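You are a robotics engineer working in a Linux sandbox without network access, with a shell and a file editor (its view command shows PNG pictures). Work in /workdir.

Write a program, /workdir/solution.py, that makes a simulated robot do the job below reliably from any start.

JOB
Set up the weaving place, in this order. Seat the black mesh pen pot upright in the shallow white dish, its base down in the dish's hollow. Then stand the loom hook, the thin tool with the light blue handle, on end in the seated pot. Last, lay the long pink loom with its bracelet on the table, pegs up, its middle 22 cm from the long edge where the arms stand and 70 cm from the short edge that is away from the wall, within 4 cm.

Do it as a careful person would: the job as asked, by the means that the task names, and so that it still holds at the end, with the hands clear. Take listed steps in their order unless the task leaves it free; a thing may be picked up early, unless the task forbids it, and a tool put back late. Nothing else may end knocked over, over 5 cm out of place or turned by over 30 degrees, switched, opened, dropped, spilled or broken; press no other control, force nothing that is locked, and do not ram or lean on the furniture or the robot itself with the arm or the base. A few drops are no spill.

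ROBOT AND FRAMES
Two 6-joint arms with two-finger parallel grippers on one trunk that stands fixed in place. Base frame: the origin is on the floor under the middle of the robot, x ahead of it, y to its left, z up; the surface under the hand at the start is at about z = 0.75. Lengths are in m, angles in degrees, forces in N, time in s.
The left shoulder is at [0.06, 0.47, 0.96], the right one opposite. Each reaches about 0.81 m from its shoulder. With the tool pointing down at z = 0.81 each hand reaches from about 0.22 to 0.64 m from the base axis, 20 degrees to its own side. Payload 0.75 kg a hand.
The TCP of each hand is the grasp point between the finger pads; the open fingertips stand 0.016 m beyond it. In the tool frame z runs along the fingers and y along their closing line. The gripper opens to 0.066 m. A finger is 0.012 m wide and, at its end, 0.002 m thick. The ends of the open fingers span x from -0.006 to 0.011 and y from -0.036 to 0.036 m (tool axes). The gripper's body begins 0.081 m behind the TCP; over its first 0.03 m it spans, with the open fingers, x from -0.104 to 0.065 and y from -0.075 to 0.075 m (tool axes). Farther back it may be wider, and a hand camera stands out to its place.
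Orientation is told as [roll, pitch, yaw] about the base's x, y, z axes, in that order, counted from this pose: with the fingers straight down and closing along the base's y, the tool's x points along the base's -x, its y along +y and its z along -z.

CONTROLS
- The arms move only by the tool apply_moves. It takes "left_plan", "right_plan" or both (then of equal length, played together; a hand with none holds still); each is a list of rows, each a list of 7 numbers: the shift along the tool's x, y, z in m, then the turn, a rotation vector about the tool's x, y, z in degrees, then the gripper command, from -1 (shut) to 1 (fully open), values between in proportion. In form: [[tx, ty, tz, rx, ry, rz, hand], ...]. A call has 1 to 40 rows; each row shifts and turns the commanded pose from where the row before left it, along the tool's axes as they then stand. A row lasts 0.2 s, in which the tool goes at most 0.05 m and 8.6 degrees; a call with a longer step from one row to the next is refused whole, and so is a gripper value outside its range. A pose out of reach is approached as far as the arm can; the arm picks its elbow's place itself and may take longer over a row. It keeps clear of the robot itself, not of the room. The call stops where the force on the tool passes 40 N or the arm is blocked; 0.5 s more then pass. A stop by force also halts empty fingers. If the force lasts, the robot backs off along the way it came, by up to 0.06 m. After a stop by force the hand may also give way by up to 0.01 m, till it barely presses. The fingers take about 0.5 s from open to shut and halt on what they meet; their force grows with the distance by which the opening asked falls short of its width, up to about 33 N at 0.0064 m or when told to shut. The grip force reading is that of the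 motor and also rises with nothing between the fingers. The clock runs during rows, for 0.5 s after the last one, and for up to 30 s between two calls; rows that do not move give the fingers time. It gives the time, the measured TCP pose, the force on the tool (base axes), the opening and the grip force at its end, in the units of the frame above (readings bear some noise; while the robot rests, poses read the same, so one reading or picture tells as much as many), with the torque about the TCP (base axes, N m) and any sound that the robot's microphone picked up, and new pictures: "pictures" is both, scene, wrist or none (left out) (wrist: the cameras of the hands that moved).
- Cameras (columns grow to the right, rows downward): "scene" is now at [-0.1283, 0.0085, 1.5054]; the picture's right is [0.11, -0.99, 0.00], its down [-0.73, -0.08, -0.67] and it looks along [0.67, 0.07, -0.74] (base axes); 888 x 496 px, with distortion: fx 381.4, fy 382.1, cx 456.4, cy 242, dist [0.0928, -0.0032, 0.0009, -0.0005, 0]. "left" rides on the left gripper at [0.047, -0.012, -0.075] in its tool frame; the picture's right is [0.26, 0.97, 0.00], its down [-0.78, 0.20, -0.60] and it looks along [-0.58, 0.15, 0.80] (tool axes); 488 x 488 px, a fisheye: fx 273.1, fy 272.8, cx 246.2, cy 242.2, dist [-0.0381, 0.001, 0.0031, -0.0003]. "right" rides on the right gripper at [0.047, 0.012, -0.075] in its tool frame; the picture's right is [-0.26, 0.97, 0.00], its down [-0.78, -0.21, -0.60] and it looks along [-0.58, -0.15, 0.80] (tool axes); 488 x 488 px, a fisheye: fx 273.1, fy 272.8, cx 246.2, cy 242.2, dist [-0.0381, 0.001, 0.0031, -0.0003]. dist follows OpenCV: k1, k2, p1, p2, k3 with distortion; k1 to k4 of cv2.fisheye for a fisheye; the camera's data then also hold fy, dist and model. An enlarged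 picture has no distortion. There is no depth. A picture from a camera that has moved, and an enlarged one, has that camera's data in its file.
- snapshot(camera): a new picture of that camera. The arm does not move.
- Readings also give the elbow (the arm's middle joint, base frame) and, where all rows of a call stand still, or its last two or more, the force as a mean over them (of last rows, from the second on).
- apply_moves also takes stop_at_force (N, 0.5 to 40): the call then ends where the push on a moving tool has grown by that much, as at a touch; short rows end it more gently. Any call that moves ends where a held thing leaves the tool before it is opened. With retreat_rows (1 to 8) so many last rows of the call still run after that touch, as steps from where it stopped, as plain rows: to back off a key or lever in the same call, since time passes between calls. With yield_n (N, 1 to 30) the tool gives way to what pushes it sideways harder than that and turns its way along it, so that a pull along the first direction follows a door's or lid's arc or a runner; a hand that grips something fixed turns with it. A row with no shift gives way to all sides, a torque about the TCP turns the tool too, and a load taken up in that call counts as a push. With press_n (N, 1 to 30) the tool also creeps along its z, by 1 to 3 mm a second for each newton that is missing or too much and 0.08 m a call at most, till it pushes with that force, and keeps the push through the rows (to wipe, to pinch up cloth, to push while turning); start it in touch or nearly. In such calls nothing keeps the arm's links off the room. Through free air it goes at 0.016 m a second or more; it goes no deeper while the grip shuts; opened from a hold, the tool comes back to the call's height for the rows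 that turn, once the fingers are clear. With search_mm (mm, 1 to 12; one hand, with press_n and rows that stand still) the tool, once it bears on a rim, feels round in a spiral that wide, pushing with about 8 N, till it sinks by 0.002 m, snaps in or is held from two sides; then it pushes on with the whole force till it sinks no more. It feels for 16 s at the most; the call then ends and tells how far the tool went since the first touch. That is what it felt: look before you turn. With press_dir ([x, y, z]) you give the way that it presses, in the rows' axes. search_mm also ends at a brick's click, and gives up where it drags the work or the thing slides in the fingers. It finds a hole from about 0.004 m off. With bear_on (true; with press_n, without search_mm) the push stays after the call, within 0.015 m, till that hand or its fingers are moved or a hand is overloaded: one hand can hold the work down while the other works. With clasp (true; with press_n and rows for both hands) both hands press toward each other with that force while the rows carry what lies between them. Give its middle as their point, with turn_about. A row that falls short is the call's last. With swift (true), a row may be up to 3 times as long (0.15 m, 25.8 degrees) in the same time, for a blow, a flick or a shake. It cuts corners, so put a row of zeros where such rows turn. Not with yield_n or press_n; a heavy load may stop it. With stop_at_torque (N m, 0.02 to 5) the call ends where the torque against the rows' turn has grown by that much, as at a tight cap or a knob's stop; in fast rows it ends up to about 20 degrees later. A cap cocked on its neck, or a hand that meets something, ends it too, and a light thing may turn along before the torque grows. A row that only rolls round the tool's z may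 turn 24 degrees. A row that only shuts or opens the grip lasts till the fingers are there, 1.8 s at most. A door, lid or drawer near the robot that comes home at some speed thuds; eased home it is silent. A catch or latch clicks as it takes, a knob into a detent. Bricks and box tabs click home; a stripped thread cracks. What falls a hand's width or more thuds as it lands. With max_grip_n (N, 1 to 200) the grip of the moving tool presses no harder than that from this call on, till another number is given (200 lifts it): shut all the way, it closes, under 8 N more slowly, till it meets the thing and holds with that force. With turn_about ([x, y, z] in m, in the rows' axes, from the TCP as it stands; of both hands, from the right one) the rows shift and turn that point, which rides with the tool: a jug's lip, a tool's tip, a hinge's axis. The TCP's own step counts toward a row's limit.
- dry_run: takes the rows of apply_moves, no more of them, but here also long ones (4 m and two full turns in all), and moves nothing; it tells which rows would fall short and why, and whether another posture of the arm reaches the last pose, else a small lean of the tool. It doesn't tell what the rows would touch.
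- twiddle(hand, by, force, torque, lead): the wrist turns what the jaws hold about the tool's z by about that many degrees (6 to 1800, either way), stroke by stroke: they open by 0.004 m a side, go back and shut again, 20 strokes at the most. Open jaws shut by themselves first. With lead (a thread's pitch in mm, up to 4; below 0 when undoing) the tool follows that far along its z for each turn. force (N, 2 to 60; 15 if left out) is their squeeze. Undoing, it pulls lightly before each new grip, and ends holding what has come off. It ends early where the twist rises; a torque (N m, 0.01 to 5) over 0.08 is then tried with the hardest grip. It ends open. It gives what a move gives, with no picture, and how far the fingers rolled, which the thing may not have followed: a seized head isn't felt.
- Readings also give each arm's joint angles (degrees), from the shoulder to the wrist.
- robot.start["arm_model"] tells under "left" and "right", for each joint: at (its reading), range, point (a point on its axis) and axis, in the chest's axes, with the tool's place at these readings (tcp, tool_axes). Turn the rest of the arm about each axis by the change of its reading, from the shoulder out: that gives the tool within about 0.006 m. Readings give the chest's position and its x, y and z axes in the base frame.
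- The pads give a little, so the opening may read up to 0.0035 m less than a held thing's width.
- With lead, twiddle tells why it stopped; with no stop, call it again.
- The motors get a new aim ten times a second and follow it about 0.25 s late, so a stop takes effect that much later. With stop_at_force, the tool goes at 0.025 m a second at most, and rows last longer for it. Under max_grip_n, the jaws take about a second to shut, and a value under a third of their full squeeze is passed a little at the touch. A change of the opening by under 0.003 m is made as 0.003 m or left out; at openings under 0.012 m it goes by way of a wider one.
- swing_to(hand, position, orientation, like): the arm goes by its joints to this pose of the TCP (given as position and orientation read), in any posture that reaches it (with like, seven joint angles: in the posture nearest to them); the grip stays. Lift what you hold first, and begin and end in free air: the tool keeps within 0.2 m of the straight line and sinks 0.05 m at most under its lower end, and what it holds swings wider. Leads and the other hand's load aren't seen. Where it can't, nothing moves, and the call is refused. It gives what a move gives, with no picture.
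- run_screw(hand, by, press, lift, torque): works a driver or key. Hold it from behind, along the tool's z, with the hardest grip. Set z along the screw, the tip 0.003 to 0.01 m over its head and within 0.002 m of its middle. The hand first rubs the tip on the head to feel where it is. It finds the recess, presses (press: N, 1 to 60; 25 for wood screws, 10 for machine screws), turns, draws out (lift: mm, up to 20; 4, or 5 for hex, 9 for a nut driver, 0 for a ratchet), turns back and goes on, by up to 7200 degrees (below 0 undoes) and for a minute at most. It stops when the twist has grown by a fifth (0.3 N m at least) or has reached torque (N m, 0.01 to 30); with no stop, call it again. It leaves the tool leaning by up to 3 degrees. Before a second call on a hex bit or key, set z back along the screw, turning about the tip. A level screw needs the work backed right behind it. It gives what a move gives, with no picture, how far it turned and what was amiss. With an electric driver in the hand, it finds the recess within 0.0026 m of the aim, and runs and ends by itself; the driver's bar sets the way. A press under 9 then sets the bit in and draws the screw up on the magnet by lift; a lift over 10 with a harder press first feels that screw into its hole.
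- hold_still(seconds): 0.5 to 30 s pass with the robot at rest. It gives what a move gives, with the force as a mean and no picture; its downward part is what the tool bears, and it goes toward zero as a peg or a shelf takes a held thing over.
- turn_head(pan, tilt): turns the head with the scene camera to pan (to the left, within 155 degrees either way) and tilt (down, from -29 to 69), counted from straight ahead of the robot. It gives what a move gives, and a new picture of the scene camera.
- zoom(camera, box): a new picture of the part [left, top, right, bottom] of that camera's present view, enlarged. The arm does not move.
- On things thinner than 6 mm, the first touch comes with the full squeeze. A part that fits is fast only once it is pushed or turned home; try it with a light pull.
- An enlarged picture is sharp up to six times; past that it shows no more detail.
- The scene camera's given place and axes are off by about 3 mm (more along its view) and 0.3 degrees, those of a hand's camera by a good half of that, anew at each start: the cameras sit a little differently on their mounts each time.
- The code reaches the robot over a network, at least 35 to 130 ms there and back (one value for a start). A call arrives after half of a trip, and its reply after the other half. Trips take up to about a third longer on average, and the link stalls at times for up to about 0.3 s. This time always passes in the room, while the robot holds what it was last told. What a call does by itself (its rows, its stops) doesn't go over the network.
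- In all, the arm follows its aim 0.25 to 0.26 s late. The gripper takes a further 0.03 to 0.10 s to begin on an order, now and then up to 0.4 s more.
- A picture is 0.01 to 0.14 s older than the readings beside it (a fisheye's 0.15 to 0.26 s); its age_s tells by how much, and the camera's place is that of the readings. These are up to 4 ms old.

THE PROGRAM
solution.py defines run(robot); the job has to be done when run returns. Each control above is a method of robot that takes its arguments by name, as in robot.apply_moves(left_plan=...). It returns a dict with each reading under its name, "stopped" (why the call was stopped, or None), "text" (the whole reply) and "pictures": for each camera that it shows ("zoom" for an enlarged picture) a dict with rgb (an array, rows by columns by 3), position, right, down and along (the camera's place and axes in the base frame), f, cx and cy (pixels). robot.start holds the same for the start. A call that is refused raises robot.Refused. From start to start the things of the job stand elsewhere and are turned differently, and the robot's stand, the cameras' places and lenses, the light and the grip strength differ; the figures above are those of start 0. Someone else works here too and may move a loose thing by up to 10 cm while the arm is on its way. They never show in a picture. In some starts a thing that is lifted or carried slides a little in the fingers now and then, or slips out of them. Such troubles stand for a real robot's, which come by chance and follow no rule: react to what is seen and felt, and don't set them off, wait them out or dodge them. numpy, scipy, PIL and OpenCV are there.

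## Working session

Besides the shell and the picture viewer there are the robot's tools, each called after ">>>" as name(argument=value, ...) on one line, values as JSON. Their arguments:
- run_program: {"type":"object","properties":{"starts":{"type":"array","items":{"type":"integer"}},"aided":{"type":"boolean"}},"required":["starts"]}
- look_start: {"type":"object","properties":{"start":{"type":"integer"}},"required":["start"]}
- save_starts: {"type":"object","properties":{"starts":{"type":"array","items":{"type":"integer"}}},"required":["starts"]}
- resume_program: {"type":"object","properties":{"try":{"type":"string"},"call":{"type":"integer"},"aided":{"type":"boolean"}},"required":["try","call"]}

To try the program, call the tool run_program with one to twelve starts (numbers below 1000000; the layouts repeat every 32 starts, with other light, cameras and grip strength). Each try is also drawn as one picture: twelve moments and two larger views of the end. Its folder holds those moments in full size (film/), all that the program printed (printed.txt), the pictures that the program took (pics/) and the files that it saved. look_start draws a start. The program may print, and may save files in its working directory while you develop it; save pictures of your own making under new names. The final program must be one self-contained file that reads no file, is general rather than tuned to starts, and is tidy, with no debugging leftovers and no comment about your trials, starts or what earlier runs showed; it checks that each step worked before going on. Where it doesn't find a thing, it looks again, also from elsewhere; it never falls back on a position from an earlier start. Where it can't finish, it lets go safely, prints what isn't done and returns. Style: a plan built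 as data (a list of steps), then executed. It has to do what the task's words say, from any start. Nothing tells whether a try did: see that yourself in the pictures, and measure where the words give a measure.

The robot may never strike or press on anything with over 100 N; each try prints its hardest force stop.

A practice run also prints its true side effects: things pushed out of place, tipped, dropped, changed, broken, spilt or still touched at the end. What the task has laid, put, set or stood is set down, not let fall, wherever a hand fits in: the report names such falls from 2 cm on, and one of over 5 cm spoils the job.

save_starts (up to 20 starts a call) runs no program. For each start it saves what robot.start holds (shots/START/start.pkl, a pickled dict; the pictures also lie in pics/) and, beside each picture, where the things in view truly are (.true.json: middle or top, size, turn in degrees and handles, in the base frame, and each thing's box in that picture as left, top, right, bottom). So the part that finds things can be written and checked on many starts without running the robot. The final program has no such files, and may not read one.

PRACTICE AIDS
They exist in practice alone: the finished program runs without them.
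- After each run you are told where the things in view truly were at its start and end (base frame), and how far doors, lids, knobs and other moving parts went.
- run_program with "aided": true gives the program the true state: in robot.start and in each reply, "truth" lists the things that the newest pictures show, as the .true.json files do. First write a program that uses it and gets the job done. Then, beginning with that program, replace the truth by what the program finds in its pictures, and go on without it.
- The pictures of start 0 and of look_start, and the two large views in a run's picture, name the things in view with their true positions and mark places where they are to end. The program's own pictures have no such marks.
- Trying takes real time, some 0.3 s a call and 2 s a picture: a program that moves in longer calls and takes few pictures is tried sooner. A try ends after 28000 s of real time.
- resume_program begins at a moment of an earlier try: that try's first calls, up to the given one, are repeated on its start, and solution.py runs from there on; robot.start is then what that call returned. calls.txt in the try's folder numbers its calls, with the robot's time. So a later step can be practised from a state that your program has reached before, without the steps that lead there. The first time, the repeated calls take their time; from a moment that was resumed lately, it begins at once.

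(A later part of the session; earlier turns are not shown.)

```bash
cd /workdir && cat build.sh && ./build.sh final && wc -l solution.py && sed -n 1,330p solution.py
```

```text
#!/bin/bash
cd /workdir
if [ "$1" = final ]; then cat $(ls src/[a-y]_*.py | LC_ALL=C sort) | grep -v '#DEV' > solution.py; else cat $(ls src/[a-y]_*.py | LC_ALL=C sort) > solution.py; fi
python -c "import ast;ast.parse(open('/workdir/solution.py').read())" && wc -l solution.py
1173 solution.py
1173 solution.py
"""Set up the weaving place: pen pot into the dish, hook into the pot, loom to its place.

The head camera maps the table top. A hand camera's picture is matched to the wood grain of that
map, which tells where the hand truly is, so the things and the hands are measured in one frame.
"""
from collections import namedtuple
from contextlib import suppress

import cv2
import numpy as np
from scipy.optimize import least_squares
from scipy.spatial.transform import Rotation
from scipy.stats import theilslopes

# Lengths in m, angles in degrees.
TABLE_Z, TRAVEL_Z = 0.75, 0.99
POT_RADIUS, POT_HEIGHT, POT_WALL = 0.040, 0.098, 0.003
DISH_RADIUS, DISH_HEIGHT, SEAT_HEIGHT = 0.055, 0.024, 0.015
HOOK_LENGTH, HANDLE_LENGTH, HANDLE_WIDTH = 0.143, 0.086, 0.012
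LOOM_LENGTH, LOOM_WIDTH, LOOM_HEIGHT = 0.312, 0.046, 0.030
FROM_LONG_EDGE, FROM_SHORT_EDGE, LOOM_TOLERANCE = 0.22, 0.70, 0.04
FINGERTIP, FULL_OPENING = 0.018, 0.066
WORK_AREA = (0.20, 0.86, -0.66, 0.44)
UP = np.array([0.0, 0.0, 1.0])


class Trouble(Exception):
    """An attempt at a step did not work out."""


def turn(axes, *angles):
    return Rotation.from_euler(axes, angles if len(axes) > 1 else angles[0], degrees=True).as_matrix()


def heading(vector):
    return float(np.degrees(np.arctan2(vector[1], vector[0])))


def toward(angle):
    return np.array([np.cos(np.radians(angle)), np.sin(np.radians(angle)), 0.0])


def wrap(angle, period=360.0):
    return (angle + period / 2) % period - period / 2


def at_height(point, z):
    return np.array([point[0], point[1], z])


def apart(a, b):
    """Distance between two points as seen from above."""
    return float(np.hypot(a[0] - b[0], a[1] - b[1]))


def unit(vector):
    return vector / np.linalg.norm(vector, axis=-1, keepdims=True)


def around(point, reach):
    return point[0] - reach, point[0] + reach, point[1] - reach, point[1] + reach


def grid(area, step, z):
    """Points of a level plane; rows run along x and columns along y."""
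    lines = [low + step * np.arange(int((high - low) / step + 0.25)) for low, high in (area[:2], area[2:])]
    x, y = np.meshgrid(*lines, indexing="ij")
    return np.stack([x, y, np.full_like(x, z)], -1)


def plane(origin, first, firsts, second, seconds):
    """Points at given distances from an origin along two directions (rows, columns)."""
    return origin + np.asarray(firsts)[:, None, None] * first + np.asarray(seconds)[:, None] * second


def blur(image, sigma):
    return cv2.GaussianBlur(image, (0, 0), sigma)


# ---------------------------------------------------------------- pictures

class View:
    """One picture with its camera."""

    def __init__(self, picture):
        self.rgb = np.ascontiguousarray(picture["rgb"], dtype=np.uint8)
        self.position = np.array(picture["position"], float)
        axes = np.array([picture["right"], picture["down"], picture["along"]], float).T
        self.axes = Rotation.from_matrix(axes).as_matrix()
        self.focal = np.array([picture["f"], picture.get("fy", picture["f"])])
        self.middle = np.array([picture["cx"], picture["cy"]])
        self.fisheye = picture.get("model") == "fisheye"
        self.dist = np.array(picture.get("dist", np.zeros(5)), float)

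    def project(self, points):
        q, k = (np.asarray(points, float) - self.position) @ self.axes, self.dist
        if self.fisheye:
            r = np.hypot(q[..., 0], q[..., 1]) + 1e-12
            t = np.minimum(np.arctan2(r, q[..., 2]), 1.5)
            s = t * t
            n = q[..., :2] * (t * (1 + s * (k[0] + s * (k[1] + s * (k[2] + s * k[3])))) / r)[..., None]
        else:
            n = q[..., :2] / np.maximum(q[..., 2:], 1e-3)
            if k.any():
                x, y = n[..., 0], n[..., 1]
                s = np.minimum(x * x + y * y, 6)
                gain = 1 + s * (k[0] + s * (k[1] + s * k[4]))
                n = np.stack([x * gain + 2 * k[2] * x * y + k[3] * (s + 2 * x * x),
                              y * gain + 2 * k[3] * x * y + k[2] * (s + 2 * y * y)], -1)
        return n * self.focal + self.middle

    def colours(self, points):
        """The colours seen at a 2-D array of points, and which of the points are in the picture."""
        pixels = self.project(points).astype(np.float32)
        seen = ((pixels >= 1) & (pixels <= np.array(self.rgb.shape[1::-1]) - 2)).all(-1)
        if self.fisheye:
            seen &= (((pixels - self.middle) / self.focal) ** 2).sum(-1) < 1.0
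        return cv2.remap(self.rgb, pixels, None, cv2.INTER_LINEAR) * seen[..., None], seen


class Mosaic:
    """Pictures taken from one place; each point is read from the sharpest one that shows it."""

    def __init__(self, views):
        self.views = sorted(views, key=lambda view: view.focal[0])
        self.position = views[0].position

    def colours(self, points):
        rgb, seen = self.views[0].colours(points)
        for view in self.views[1:]:
            more, inside = view.colours(points)
            rgb[inside] = more[inside]
            seen |= inside
        return rgb, seen


def hsv(rgb):
    return cv2.split(cv2.cvtColor(rgb, cv2.COLOR_RGB2HSV))


def is_wood(rgb):
    hue, saturation, value = hsv(blur(rgb, 1))
    return (hue >= 8) & (hue <= 21) & (saturation > 150) & (value > 35)


def wood_grain(rgb, mask):
    """The fine pattern of the wood, free of shadows and brightness."""
    weight = mask.astype(np.float32)

    def mean(image, sigma):
        return blur(image * weight, sigma) / (blur(weight, sigma) + 1e-4)

    level = np.log(rgb[..., :2].astype(np.float32).sum(-1) + 20)
    fine = mean(level, 0.8) - mean(level, 4)
    return fine / np.sqrt(mean(fine * fine, 10) + 1e-5) * weight


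def shrink(mask, size):
    return cv2.erode(mask.astype(np.uint8), np.ones((size, size), np.uint8))


class TableMap:
    """The wood grain of the table as seen from above, to which hand cameras are matched."""

    STEP = 0.001
    ROUNDS = ((24, 45, 4.0), (20, 8, 2.0), (16, 4, 1.2))  # half patch, search, tolerance (map steps)

    def __init__(self, mosaic):
        self.points = grid(WORK_AREA, self.STEP, TABLE_Z)
        rgb, _ = mosaic.colours(self.points)
        self.grain = wood_grain(rgb, shrink(is_wood(rgb), 3))

    def register(self, view, axis):
        """Correct the view's camera pose; False, and no change, if the grain does not match.

        The pose may be far off about the given axis, so several turns about it are tried.
        """
        position, axes = view.position, view.axes
        for angle in (0, 6, -6, 12, -12):
            view.position, view.axes = position, Rotation.from_rotvec(np.radians(angle) * axis).as_matrix() @ axes
            for half, search, tolerance in self.ROUNDS:
                seen, mapped = self._match(view, half, search)
                agreeing = self._fit(view, seen, mapped, tolerance) if len(seen) >= 6 else 0
                if agreeing < 6:
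                    break
            turned = np.degrees(Rotation.from_matrix(view.axes @ axes.T).magnitude())
            near = turned < 18 and np.linalg.norm(view.position - position) < 0.04
            if near and agreeing >= max(20, 0.6 * len(seen)):
                return True
        view.position, view.axes = position, axes
        return False

    def _match(self, view, half, search):
        """Where patches of the view seem to lie on the table, and where the map has them."""
        centre = (view.position[:2] + 0.05 * view.axes[:2, 2] - self.points[0, 0, :2]) / self.STEP
        low = np.maximum(centre.astype(int) - 260, 0)
        points = self.points[low[0]:low[0] + 520, low[1]:low[1] + 520]
        if min(points.shape[:2]) < 4 * half:
            return [], []
        rgb, _ = view.colours(points)
        usable = shrink(is_wood(rgb) & (unit(view.position - points)[..., 2] > 0.42), 5)
        grain = wood_grain(rgb, usable)
        padded = np.pad(self.grain, search)
        size, seen, mapped = 2 * half, [], []
        for i in range(0, grain.shape[0] - size, half):
            for j in range(0, grain.shape[1] - size, half):
                if usable[i:i + size, j:j + size].mean() < 0.6:
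                    continue
                patch = grain[i:i + size, j:j + size]
                window = padded[low[0] + i:, low[1] + j:][:size + 2 * search, :size + 2 * search]
                score = cv2.matchTemplate(window, patch, cv2.TM_CCORR) / ((patch * patch).sum() + 1e-6)
                if score.max() > 0.2:
                    seen.append(points[i + half, j + half])
                    mapped.append(seen[-1] + self.STEP * np.append(peak(score) - search, 0))
        return np.array(seen), np.array(mapped)

    def _fit(self, view, seen, mapped, tolerance):
        """Move the camera so that the patches land on their matches; how many then agree."""
        rays = seen - view.position

        def misfit(change):
            place, way = view.position + change[:3], Rotation.from_rotvec(change[3:]).apply(rays)
            return (place + way * ((TABLE_Z - place[2]) / way[:, 2:]) - mapped)[:, :2] / self.STEP

        start = misfit(np.zeros(6))
        slope = np.stack([(misfit(1e-4 * axis) - start) / 1e-4 for axis in np.eye(6)], -1)
        prior = np.diag([100.0] * 3 + [10.0] * 3)
        random, guesses = np.random.default_rng(0), []
        for _ in range(200):
            few = random.choice(len(seen), 3, replace=False)
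            a = slope[few].reshape(-1, 6)
            guesses.append(-np.linalg.solve(a.T @ a + prior @ prior, a.T @ start[few].ravel()))
        guess = min(guesses, key=lambda g: np.minimum(((start + slope @ g) ** 2).sum(1), tolerance ** 2).sum())
        change = least_squares(lambda c: np.r_[misfit(c).ravel(), 0.3 * prior @ c], guess, loss="cauchy",
                               f_scale=tolerance / 2, x_scale=[0.001] * 3 + [0.005] * 3).x
        agreeing = int((np.linalg.norm(misfit(change), axis=1) < tolerance).sum())
        view.position = view.position + change[:3]
        view.axes = Rotation.from_rotvec(change[3:]).as_matrix() @ view.axes
        return agreeing


def peak(score):
    """Row and column of the highest score, to a fraction of a step."""
    i, j = np.unravel_index(score.argmax(), score.shape)
    if not (0 < i < score.shape[0] - 1 and 0 < j < score.shape[1] - 1):
        return np.array([i, j], float)
    lines = score[i - 1:i + 2, j], score[i, j - 1:j + 2]
    return np.array([i, j]) + [0.5 * (a - c) / (a - 2 * b + c - 1e-9) for a, b, c in lines]


# ---------------------------------------------------------------- finding things

Pot = namedtuple("Pot", "foot axis")  # the middle of its underside, and the way to its rim
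Bar = namedtuple("Bar", "point way")  # hook: butt and way to the tip; loom: middle and long way
Band = namedtuple("Band", "radius height half side")  # a circular edge: side +1 outer, -1 inner

POT_BANDS = (Band(0.0405, 0.0940, 0.0030, 1), Band(0.0384, 0.0940, 0.0032, -1), Band(0.0405, 0.0052, 0.0047, 1))
POT_RINGS = ((0.0395, 0.094, 1), (0.047, 0.094, -0.6), (0.032, 0.094, -0.4),  # radius, height, weight
             (0.035, 0.004, 0.6), (0.047, 0.004, -0.6))
DISH_BANDS = (Band(DISH_RADIUS, DISH_HEIGHT - 0.001, 0.0007, 1),)

# How firmly a fit keeps a round thing's x, y, z and its two leans at their first values.
ON_TABLE = np.array([0, 0, 1e5, 1e4, 1e4])
KNOWN_HEIGHT = np.array([0, 0, 1e5, 10, 10])
FREE = np.array([0, 0, 300, 10, 10])


def ramp(value, zero, one):
    return np.clip((value.astype(np.float32) - zero) / (one - zero), 0, 1)


def wood_level(view):
    """How bright the table is in a picture; other brightnesses are judged against it."""
    rgb = (view.views[-1] if isinstance(view, Mosaic) else view).rgb[::3, ::3]
    wood = is_wood(np.ascontiguousarray(rgb))
    return float(np.median(rgb[..., 0][wood])) if wood.sum() > 50 else 170.0


def blackness(rgb, level):
    red, blue = rgb[..., 0].astype(np.float32), rgb[..., 2]
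    return ramp(np.log((red + 1.2 * np.maximum(red - blue, 0) + 4) / level), 0.1, -1.4)


def whiteness(rgb, level):
    _, saturation, value = hsv(rgb)
    green_lack = (rgb[..., 2].astype(np.float32) - rgb[..., 1]) / np.maximum(value, 1)
    return ramp(saturation, 130, 50) * ramp(value / level, 0.3, 0.6) * ramp(green_lack, 0.16, 0.08)


def is_handle(rgb):
    hue, saturation, value = hsv(rgb)
    return (hue >= 78) & (hue <= 102) & (saturation > 60) & (value > 35)


def is_loom(rgb):
    green, blue = rgb[..., 1].astype(np.float32), rgb[..., 2].astype(np.float32)
    return (blue > 1.1 * green + 3) & (blue > 0.5 * rgb[..., 0]) & (hsv(rgb)[1] > 35)


def ring_means(view, area, z, quality, rings, step=0.002):
    """For each place in the area, the mean quality in rings around it, at the height z."""
    pad = int(max(outer for _, outer in rings) / step) + 1
    points = grid(np.add(area, np.array([-1, 1, -1, 1]) * pad * step), step, z)
    rgb, seen = view.colours(points)
    seen = seen.astype(np.float32)
    value = quality(rgb, wood_level(view)) * seen
    radius, means = step * np.hypot(*np.mgrid[-pad:pad + 1, -pad:pad + 1]), []
    for inner, outer in rings:
        kernel = ramp(np.abs(radius - (inner + outer) / 2), (outer - inner + step) / 2, (outer - inner - step) / 2)
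        kernel /= kernel.sum()
        mean = cv2.filter2D(value, -1, kernel) / np.maximum(cv2.filter2D(seen, -1, kernel), 0.5)
        means.append(mean[pad:-pad, pad:-pad])
    return points[pad:-pad, pad:-pad], means


def best_places(points, score, count):
    score = score.copy()
    for _ in range(count):
        place = points.reshape(-1, 3)[score.argmax()]
        yield place, score.max()
        score[np.linalg.norm(points - place, axis=-1) < 0.025] = -np.inf


def fit_round(views, bands, quality, foot, axis, stiffness, reaches=(0.006, 0.003, 0.0015)):
    """Fit a round thing's circular edges to pictures.

    The stiffness holds the foot's x, y, z and the axis to their first values. Gives the foot, the
    axis and, for each picture and band, the part of the edge that was found.
    """
    angles = np.radians(np.arange(0, 360, 5.0))[:, None]
```

```bash
cd /workdir && sed -n 330,720p solution.py
```

```text
    angles = np.radians(np.arange(0, 360, 5.0))[:, None]
    east = unit(np.cross([0.1, 1, 0], axis))
    north, levels = np.cross(axis, east), [wood_level(view) for view in views]

    def edge(change, band, eye):
        tip = Rotation.from_rotvec(change[3] * east + change[4] * north)
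        up, out = tip.apply(axis), tip.apply(np.cos(angles) * east + np.sin(angles) * north)
        points, tangent = foot + change[:3] + band.height * up + band.radius * out, np.cross(up, out)
        normal = unit(np.cross(tangent, points - eye))
        normal *= band.side * np.sign((normal * out).sum(1, keepdims=True))
        return points + band.half * np.sign(normal @ up)[:, None] * up, normal, tangent

    change, step, half = np.zeros(5), 0.00025, 6
    for reach in reaches:
        offsets, found = np.arange(-reach - half * step, reach + (half + 0.5) * step, step), []
        for view, level in zip(views, levels):
            for band in bands:
                points, normal, tangent = edge(change, band, view.position)
                line = points[:, None] + offsets[:, None] * normal[:, None]
                samples = [view.colours(line + along * tangent[:, None]) for along in (-0.0012, 0, 0.0012)]
                profile = np.mean([quality(rgb, level) for rgb, _ in samples], axis=0)
                fall = cv2.filter2D(profile, -1, -np.sin(np.linspace(-np.pi, np.pi, 2 * half + 1))[None] / 3.73)
                fall = fall[:, half:-half]
                strong = (fall.max(1) > 0.2) & samples[1][1].all(1)
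                found.append((band, view.position, line[np.arange(len(line)), half + fall.argmax(1)], normal, strong))

        def gaps(c):
            return [1000 * ((edge(c, band, eye)[0] - spots) * normal).sum(1)[strong]
                    for band, eye, spots, normal, strong in found]

        change = least_squares(lambda c: np.concatenate(gaps(c) + [c * stiffness]), change, loss="cauchy",
                               f_scale=200 * reach, x_scale=[0.001] * 3 + [0.01] * 2, max_nfev=25).x
    parts = np.reshape([(np.abs(gap) < 0.8).sum() / len(angles) for gap in gaps(change)], (len(views), -1))
    return foot + change[:3], Rotation.from_rotvec(change[3] * east + change[4] * north).apply(axis), parts


def find_dish(view, area=WORK_AREA):
    """The middle of the dish's underside."""
    points, (rim, beyond) = ring_means(view, area, TABLE_Z + DISH_HEIGHT, whiteness, ((0.046, 0.053), (0.058, 0.064)))
    fits = [fit_round([view], DISH_BANDS, whiteness, at_height(place, TABLE_Z), UP, ON_TABLE)
            for place, score in best_places(points, rim - beyond, 3) if score > 0.25]
    fits = [fit for fit in fits if fit[2].max() > 0.33]
    return max(fits, key=lambda fit: fit[2].max())[0] if fits else None


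def trace_pot(views, guesses, stiffness):
    """The pot near one of some poses: the fit that explains most of its edges."""
    fits = [fit_round(views, POT_BANDS, blackness, *guess, stiffness, (0.008, 0.005, 0.003, 0.0015))
            for guess in guesses]
    foot, axis, parts = max(fits, key=lambda fit: fit[2].sum())
    return Pot(foot, axis) if parts.mean() > 0.21 and axis[2] > 0.8 else None


def likeliest_pots(views, feet, axes):
    """Of many poses, the two in which rim and floor are darkest against what lies beside them."""
    angles, east = np.radians(np.arange(0, 360, 12))[:, None], unit(np.cross([0.1, 1, 0], axes))
    out, score = np.cos(angles) * east[:, None] + np.sin(angles) * np.cross(axes, east)[:, None], 0
    for view in views:
        for radius, height, weight in POT_RINGS:
            rgb, seen = view.colours((feet + height * axes)[:, None] + radius * out)
            score += weight * (blackness(rgb, wood_level(view)) * seen).mean(1)
    return [Pot(feet[k], axes[k]) for k in np.argsort(-score)[:2]]


def trace_held_pot(views, pot, pivot, closing):
    """The pot in the fingers; it may have slid from the given pose and swung about the pivot."""
    forward = unit(np.cross(closing, UP))
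    swing, roll, drop, slide = np.mgrid[-30:31:3, -12:13:4, -12:29:4, -12:13:4].reshape(4, -1, 1)
    turns = Rotation.from_rotvec(swing * closing + roll * forward, degrees=True)
    feet = pivot + turns.apply(pot.foot - pivot) + (slide * forward - drop * UP) / 1000
    return trace_pot(views, likeliest_pots(views, feet, turns.apply(pot.axis)), FREE)


def find_pot(view, dish):
    """The pot, if it stands about upright on the table or on the dish."""
    guesses = []
    for area, floor in ((WORK_AREA, TABLE_Z), (around(dish, DISH_RADIUS), TABLE_Z + SEAT_HEIGHT)):
        points, (inside, rim, outside) = ring_means(view, area, floor + POT_HEIGHT - 0.003, blackness,
                                                    ((0.028, 0.033), (0.037, 0.040), (0.044, 0.049)))
        _, (base, beyond) = ring_means(view, area, floor + 0.004, blackness, ((0.030, 0.038), (0.044, 0.052)))
        score = rim - (inside + outside) / 2 + 0.5 * cv2.dilate(base - beyond, np.ones((9, 9), np.uint8))
        if floor == TABLE_Z:
            score[np.linalg.norm((points - dish)[..., :2], axis=-1) < DISH_RADIUS + POT_RADIUS / 2] = -np.inf
        guesses += [Pot(at_height(place, floor), UP) for place, _ in best_places(points, score, 2)]
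    return trace_pot([view], guesses, KNOWN_HEIGHT)


def long_axis(points):
    """Middle, way, length and width of a set of points that fills a strip."""
    middle = points.mean(0)
    _, spread, ways = np.linalg.svd(points - middle, full_matrices=False)
    low, high = np.percentile((points - middle) @ ways[0], [0.5, 99.5])
    return middle + ways[0] * (low + high) / 2, ways[0], (high - low) / 0.99, spread[1] * np.sqrt(12 / len(points))


def handles(view, points):
    """The light blue strips that a picture shows on a plane of points, longest first."""
    mask = cv2.morphologyEx(is_handle(view.colours(points)[0]).astype(np.uint8), cv2.MORPH_OPEN, np.ones((4, 4)))
    count, labels, stats, _ = cv2.connectedComponentsWithStats(cv2.morphologyEx(mask, cv2.MORPH_CLOSE, np.ones((4, 4))))
    strips = [long_axis(points[labels == k]) for k in range(1, count) if stats[k, cv2.CC_STAT_AREA] > 200]
    return sorted((strip for strip in strips if 0.007 < strip[3] < 0.02), key=lambda strip: -strip[2])


def find_hook(view):
    """The hook lying on the table. Its tip is at the end that the shaft and the dark grip are nearer to."""
    for middle, way, length, _ in handles(view, grid(WORK_AREA, 0.001, TABLE_Z + HANDLE_WIDTH / 2)):
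        if not 0.9 < length / HANDLE_LENGTH < 1.25:
            continue

        def tipward(way):
            side = np.cross(UP, way)
            shaft = view.colours(plane(middle, side, np.linspace(-0.006, 0.006, 25), way, np.linspace(0.05, 0.085, 40)))
            grip = view.colours(plane(middle, side, np.linspace(-0.004, 0.004, 9), way, np.linspace(0.008, 0.02, 20)))
            across = np.median(hsv(shaft[0])[1], axis=1)
            paler = min(across[:4].mean(), across[-4:].mean()) - across[7:-7].min()
            return np.clip(paler / 80, 0, 1) - 4 * np.log(hsv(grip[0])[2].mean() + 1)

        way = max(way, -way, key=tipward)
        return Bar(middle - way * HANDLE_LENGTH / 2, way)
    return None


def crowding(view, spot, way):
    """How much nearer other things come to the hook at this spot from its right than from its left."""
    across = np.arange(-25, 26) / 1000
    rgb, _ = view.colours(plane(at_height(spot, TABLE_Z), way, across[15:-15], np.cross(UP, way), across))
    taken = (~is_wood(rgb) & shrink(~is_handle(rgb), 7)).mean(0) > 0.3
    left, right = (np.abs(across[taken & (across * sign > HANDLE_WIDTH / 2)]).min(initial=0.025) for sign in (1, -1))
    return left - right


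def trace_hook(views, hook, backgrounds=(None, None)):
    """The hook near a given pose, wherever it is held or lies: the handle that two cameras agree on.

    Each line of sight that shows light blue, and did not in the background picture from the same
    place, has to meet the handle; hidden parts don't matter.
    """
    middle, span, radius = hook.point + hook.way * HANDLE_LENGTH / 2, np.arange(-0.12, 0.12, 0.0007), HANDLE_WIDTH / 2
    sights = []
    for view, background in zip(views, backgrounds):
        ahead = unit(middle - view.position)
        across = unit(np.cross(ahead, [0.01, 0, 1]))
        points = plane(middle, across, span, np.cross(ahead, across), span)
        mask = cv2.morphologyEx(is_handle(view.colours(points)[0]).astype(np.uint8), cv2.MORPH_OPEN, np.ones((6, 6)))
        if background is not None:
            mask &= shrink(~is_handle(background.colours(points)[0]), 7)
        sights.append((view.position, unit(points[::2, ::2][mask[::2, ::2] > 0] - view.position)))

    def passes(change):
        """For each camera: by how many mm its lines miss the handle, and where along it they pass."""
        way = unit(hook.way + change[3:])
        for eye, rays in sights:
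            normals, offset = np.cross(way, rays), eye - middle - change[:3]
            sine = np.linalg.norm(normals, axis=1) + 1e-6
            along = (np.cross(offset, rays) * normals).sum(1) / sine ** 2
            beside = np.abs(normals @ offset) / sine - 0.75 * radius
            beyond = (np.abs(along) - HANDLE_LENGTH / 2) * sine - radius * np.abs(rays @ way)
            nearness = np.linalg.norm(eye - middle) / np.linalg.norm(offset)
            yield 1000 * nearness * np.hypot(np.maximum(beside, 0), np.maximum(beyond, 0)), along

    change, stiffness = np.zeros(6), np.array([100, 100, 100, 3, 3, 3])
    for scale in (20, 6, 1.5):
        change = least_squares(lambda c: np.concatenate([miss for miss, _ in passes(c)] + [c * stiffness]), change,
                               loss="cauchy", f_scale=scale, x_scale=1 / stiffness, max_nfev=40).x
    fits = list(passes(change))
    way, middle = unit(hook.way + change[3:]), middle + change[:3]
    if any((miss < 2.5).sum() < max(40, 0.85 * (miss < 12).sum()) for miss, _ in fits) or middle[2] < TABLE_Z:
        return None
    if np.ptp(np.concatenate([along[miss < 2.5] for miss, along in fits])) < 0.85 * HANDLE_LENGTH:
        return None
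    return Bar(middle - way * HANDLE_LENGTH / 2, way)


def find_standing_hook(view, pot):
    """The hook standing in the pot: of all ways it can lean on the rim, the one that fits its handle."""
    feet = np.array([pot.foot + 0.004 * pot.axis + reach * toward(angle)
                     for reach in (0.006, 0.015, 0.024, 0.033) for angle in range(0, 360, 15)])
    rests = np.array([pot.foot + POT_HEIGHT * pot.axis + 0.031 * toward(angle) for angle in range(0, 360, 5)])
    ways = unit(rests[:, None] - feet).reshape(-1, 3)
    feet = np.tile(feet, (len(rests), 1))
    points = feet[:, None] + np.linspace(HOOK_LENGTH - HANDLE_LENGTH, HOOK_LENGTH, 20)[:, None] * ways[:, None]
    cover = is_handle(view.colours(points)[0]).mean(1)
    best = cover.argmax()
    return Bar(points[best, -1], -ways[best]) if cover[best] > 0.6 else None


def trace_loom(view, loom):
    """The loom near a given pose, by the middle line of its outline against the wood."""
    along, across, side = np.arange(-200, 201) / 1000, np.arange(-45, 46) / 1000, np.cross(UP, loom.way)
    rgb, _ = view.colours(plane(at_height(loom.point, TABLE_Z + 0.013), loom.way, along, side, across))
    solid = cv2.morphologyEx((~is_wood(rgb)).astype(np.uint8), cv2.MORPH_CLOSE, np.ones((25, 3)))
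    width, pink, within = solid.sum(1), is_loom(rgb).sum(1) > 20, np.abs(along) < LOOM_LENGTH / 2 - 0.012
    clean = within & pink & (width > 40) & (width < 68) & ~solid[:, [0, -1]].any(1)
    if clean.sum() < 30 or (within & (width < 20)).sum() > 5 or (pink & (np.abs(along) > 0.19)).sum() > 5:
        return None
    slope, offset = theilslopes((solid @ across)[clean] / width[clean], along[clean], method="joint")[:2]
    return Bar(loom.point + offset * side, unit(loom.way + slope * side))


def find_loom(view):
    """The loom lying on the table."""
    step = 0.003
    points = grid(WORK_AREA, step, TABLE_Z + 0.013)
    mask = cv2.morphologyEx(is_loom(view.colours(points)[0]).astype(np.uint8), cv2.MORPH_CLOSE, np.ones((4, 4)))
    mask, reach = blur(mask.astype(np.float32), 1.5), int(LOOM_LENGTH / 2 / step) + 2
    offsets, guesses = step * np.moveaxis(np.mgrid[-reach:reach + 1, -reach:reach + 1], 0, -1), []
    for angle in range(0, 180, 3):
        along, across = np.abs(offsets @ toward(angle)[:2]), np.abs(offsets @ toward(angle + 90)[:2])
        kernel = ((along < LOOM_LENGTH / 2) & (across < LOOM_WIDTH / 2)).astype(np.float32)
        cover = cv2.filter2D(mask, -1, kernel / kernel.sum(), borderType=cv2.BORDER_CONSTANT)
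        guesses.append((cover.max(), angle, cover.argmax()))
    cover, angle, index = max(guesses)
    if cover < 0.7:
        return None
    loom = Bar(at_height(points.reshape(-1, 3)[index], TABLE_Z), toward(angle))
    return trace_loom(view, loom) or loom


def table_edge(view, start, inward, along):
    """A point on a straight edge of the table and its inward normal, searched from outside."""
    depth = np.arange(0, 0.45, 0.001)
    lines = start + along[:, None, None] * np.cross(UP, inward) + depth[:, None] * inward
    rgb, _ = view.colours(lines)
    rgb = cv2.blur(rgb, (1, 3))
    top = is_wood(rgb) * ramp(rgb[..., 0] / wood_level(view), 0.25, 0.55)
    rise = cv2.filter2D(top, -1, np.r_[-np.ones(8), 0, np.ones(8)][None] / 8)
    crest = (rise > 0.5) & (rise == cv2.dilate(rise, np.ones((1, 15), np.uint8)))
    spots = lines[crest]
    if len(spots) < len(along) / 3:
        return None
    # The edge is the outermost long straight line along which the wood begins.
    found = []
    for angle in np.arange(-12, 12.1, 0.5):
        normal = turn("Z", angle) @ inward
        level = np.sort(spots @ normal)
        votes = np.searchsorted(level, level + 0.003) - np.searchsorted(level, level - 0.003)
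        found.append((votes.max(), angle, level[votes.argmax()]))
    votes, angle, level = max(found)
    if votes < len(along) / 3:
        return None
    middle, way, _, _ = long_axis(spots[np.abs(spots @ (turn("Z", angle) @ inward) - level) < 0.004])
    normal = np.cross(UP, way)
    return middle, normal * np.sign(normal @ inward)


def find_loom_place(view):
    """Where the loom's middle belongs. The wall is at the robot's right."""
    long_edge = table_edge(view, np.array([0.18, 0, TABLE_Z]), toward(0), np.arange(-0.5, 0.55, 0.004))
    if long_edge is None:
        return None
    corner_side = np.array([long_edge[0][0], 0.9, TABLE_Z])
    short_edge = table_edge(view, corner_side, toward(-90), np.arange(0.03, 0.55, 0.004))
    if short_edge is None:
        return None
    normals = np.array([long_edge[1][:2], short_edge[1][:2]])
    levels = [long_edge[0] @ long_edge[1] + FROM_LONG_EDGE, short_edge[0] @ short_edge[1] + FROM_SHORT_EDGE]
    return at_height(np.linalg.solve(normals, levels), TABLE_Z)


# ---------------------------------------------------------------- arms

class Arm:
    """One arm, commanded by where its tool is truly to be.

    A posture is (waist, shoulder, elbow, pitch, side, roll). A stance is the tool's (tilt, side,
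    roll) relative to the arm's upright plane: tilt 0 points down and 90 straight outward. With
    side 0 the forearm does not turn, and the wrist may pass through its stretched position.
    """

    DOWN = np.diag([-1.0, 1.0, -1.0])
    ROLL_LIMIT = 170

    def __init__(self, robot, side):
        self.robot, self.side = robot, side
        self.sign = 1 if side == "right" else -1
        model = robot.start["arm_model"][side]
        shoulder, elbow, wrist = (np.array(model["point"][k]) for k in (1, 3, 5))
        self.shoulder = shoulder + robot.start["chest position"]
        self.links = np.linalg.norm([elbow - shoulder, wrist - elbow, model["tcp"] - wrist], axis=1)
        self.shift, self.twist = np.zeros(3), np.eye(3)  # the true pose against the read one
        self.grip, self.way_back = 1.0, []  # way_back: poses that return what it holds
        self.reply = robot.start
        self.command = self.aim = self.read_posture()

    # Kinematics, in terms of the readings.

    def forward(self, posture):
        waist, shoulder, elbow, pitch, side, roll = posture
        upper, fore = np.radians([shoulder, shoulder + elbow])
        out, up = self.links[:2] @ np.array([[np.sin(upper), np.cos(upper)], [np.sin(fore), np.cos(fore)]])
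        axes = turn("ZYX", waist, shoulder + elbow + pitch, side) @ turn("Z", roll)
        return self.shoulder + out * toward(waist) + up * UP + self.links[2] * axes[:, 2], axes

    def _wrist(self, position, stance):
        """The waist angle, and how far out and up from the shoulder the wrist lies."""
        tilt, side = np.radians(stance[:2])
        way, hand = position - self.shoulder, self.links[2]
        flat, aside = np.hypot(*way[:2]), -hand * np.sin(side)
        waist = heading(way) - np.degrees(np.arcsin(np.clip(aside / flat, -1, 1)))
        out = np.sqrt(max(flat ** 2 - aside ** 2, 0)) - hand * np.cos(side) * np.sin(tilt)
        return waist, out, way[2] + hand * np.cos(side) * np.cos(tilt)

    def stretch(self, position, stance):
        """The wrist's distance from the shoulder, as a part of the arm's length."""
        return np.hypot(*self._wrist(position, stance)[1:]) / self.links[:2].sum()

    def inverse(self, position, stance):
        if not 0.25 < self.stretch(position, stance) < 0.995:
            raise Trouble(f"a place is out of the {self.side} arm's reach")
        waist, out, up = self._wrist(position, stance)
        (a, b), c = self.links[:2], np.hypot(out, up)
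        upper = np.degrees(np.arctan2(out, up) - np.arccos((a * a + c * c - b * b) / (2 * a * c)))
        elbow = 180 - np.degrees(np.arccos((a * a + b * b - c * c) / (2 * a * b)))
        return np.array([waist, upper, elbow, 180 - stance[0] - upper - elbow, stance[1], stance[2]])

    @staticmethod
    def stance_in(posture):
        return np.array([180 - posture[1:4].sum(), posture[4], posture[5]])

    @staticmethod
    def _stance_of(waist, axes):
        pitch, side, roll = Rotation.from_matrix(turn("Z", -waist) @ axes).as_euler("YXZ", degrees=True)
        return np.array([wrap(180 - pitch), side, roll])

    def read_pose(self):
        angles = self.reply[self.side + "_orientation"]
        return np.array(self.reply[self.side + "_position"]), turn("xyz", *angles) @ self.DOWN

    def read_posture(self):
        position, axes = self.read_pose()
        waist = heading(position - self.links[2] * axes[:, 2] - self.shoulder)
        return self.inverse(position, self._stance_of(waist, axes))

    # The true pose.

    def true_axes(self, position, stance):
        waist = self._wrist(position, stance)[0]
        return turn("ZYX", waist, 180 - stance[0], stance[1]) @ self.twist @ turn("Z", stance[2])

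    def _offset(self, position):
        return turn("Z", heading(position - self.shoulder)) @ self.shift

    @property
    def position(self):
        position = self.read_pose()[0]
        return position + self._offset(position)

    @property
    def stance(self):
        return self.stance_in(self.read_posture())

    @property
    def axes(self):
        return self.true_axes(self.read_pose()[0], self.stance)

    @property
    def opening(self):
        return self.reply[self.side + "_opening"]

    @property
    def holding(self):
        return self.grip == -1 and self.opening > 0.001

    def stance_for(self, position, axes):
        """The stance that gives the tool these true axes at this position, as far as the roll can."""
        stance = np.zeros(3)
        for _ in range(6):
            roll = turn("Z", stance[2])
            stance = self._stance_of(self._wrist(position, stance)[0], axes @ roll.T @ self.twist.T @ roll)
        nearest = self.aim[5] + wrap(stance[2] - self.aim[5])
        stance[2] = np.clip(nearest if abs(nearest) < 185 else stance[2], -self.ROLL_LIMIT, self.ROLL_LIMIT)
        return stance

    def pose_placing(self, held, wanted):
        """The pose, with side 0, that brings a point and a direction of the tool's frame to the wanted ones."""
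        position, stance = wanted[0], np.array([45.0, 0, 0])
        for _ in range(4):
            stance[::2] = least_squares(lambda x: self.true_axes(position, (x[0], 0, x[1])) @ held[1] - wanted[1],
                                        stance[::2]).x
            position = wanted[0] - self.true_axes(position, stance) @ held[0]
        return position, stance

    def to_tool(self, thing):
        return type(thing)(self.axes.T @ (thing[0] - self.position), self.axes.T @ thing[1])

    def from_tool(self, thing):
        return type(thing)(self.position + self.axes @ thing[0], self.axes @ thing[1])

    def look(self, table):
        """A picture of the hand camera; its match with the table's map renews the true pose."""
        self.play([self.command], pictures="wrist")
```

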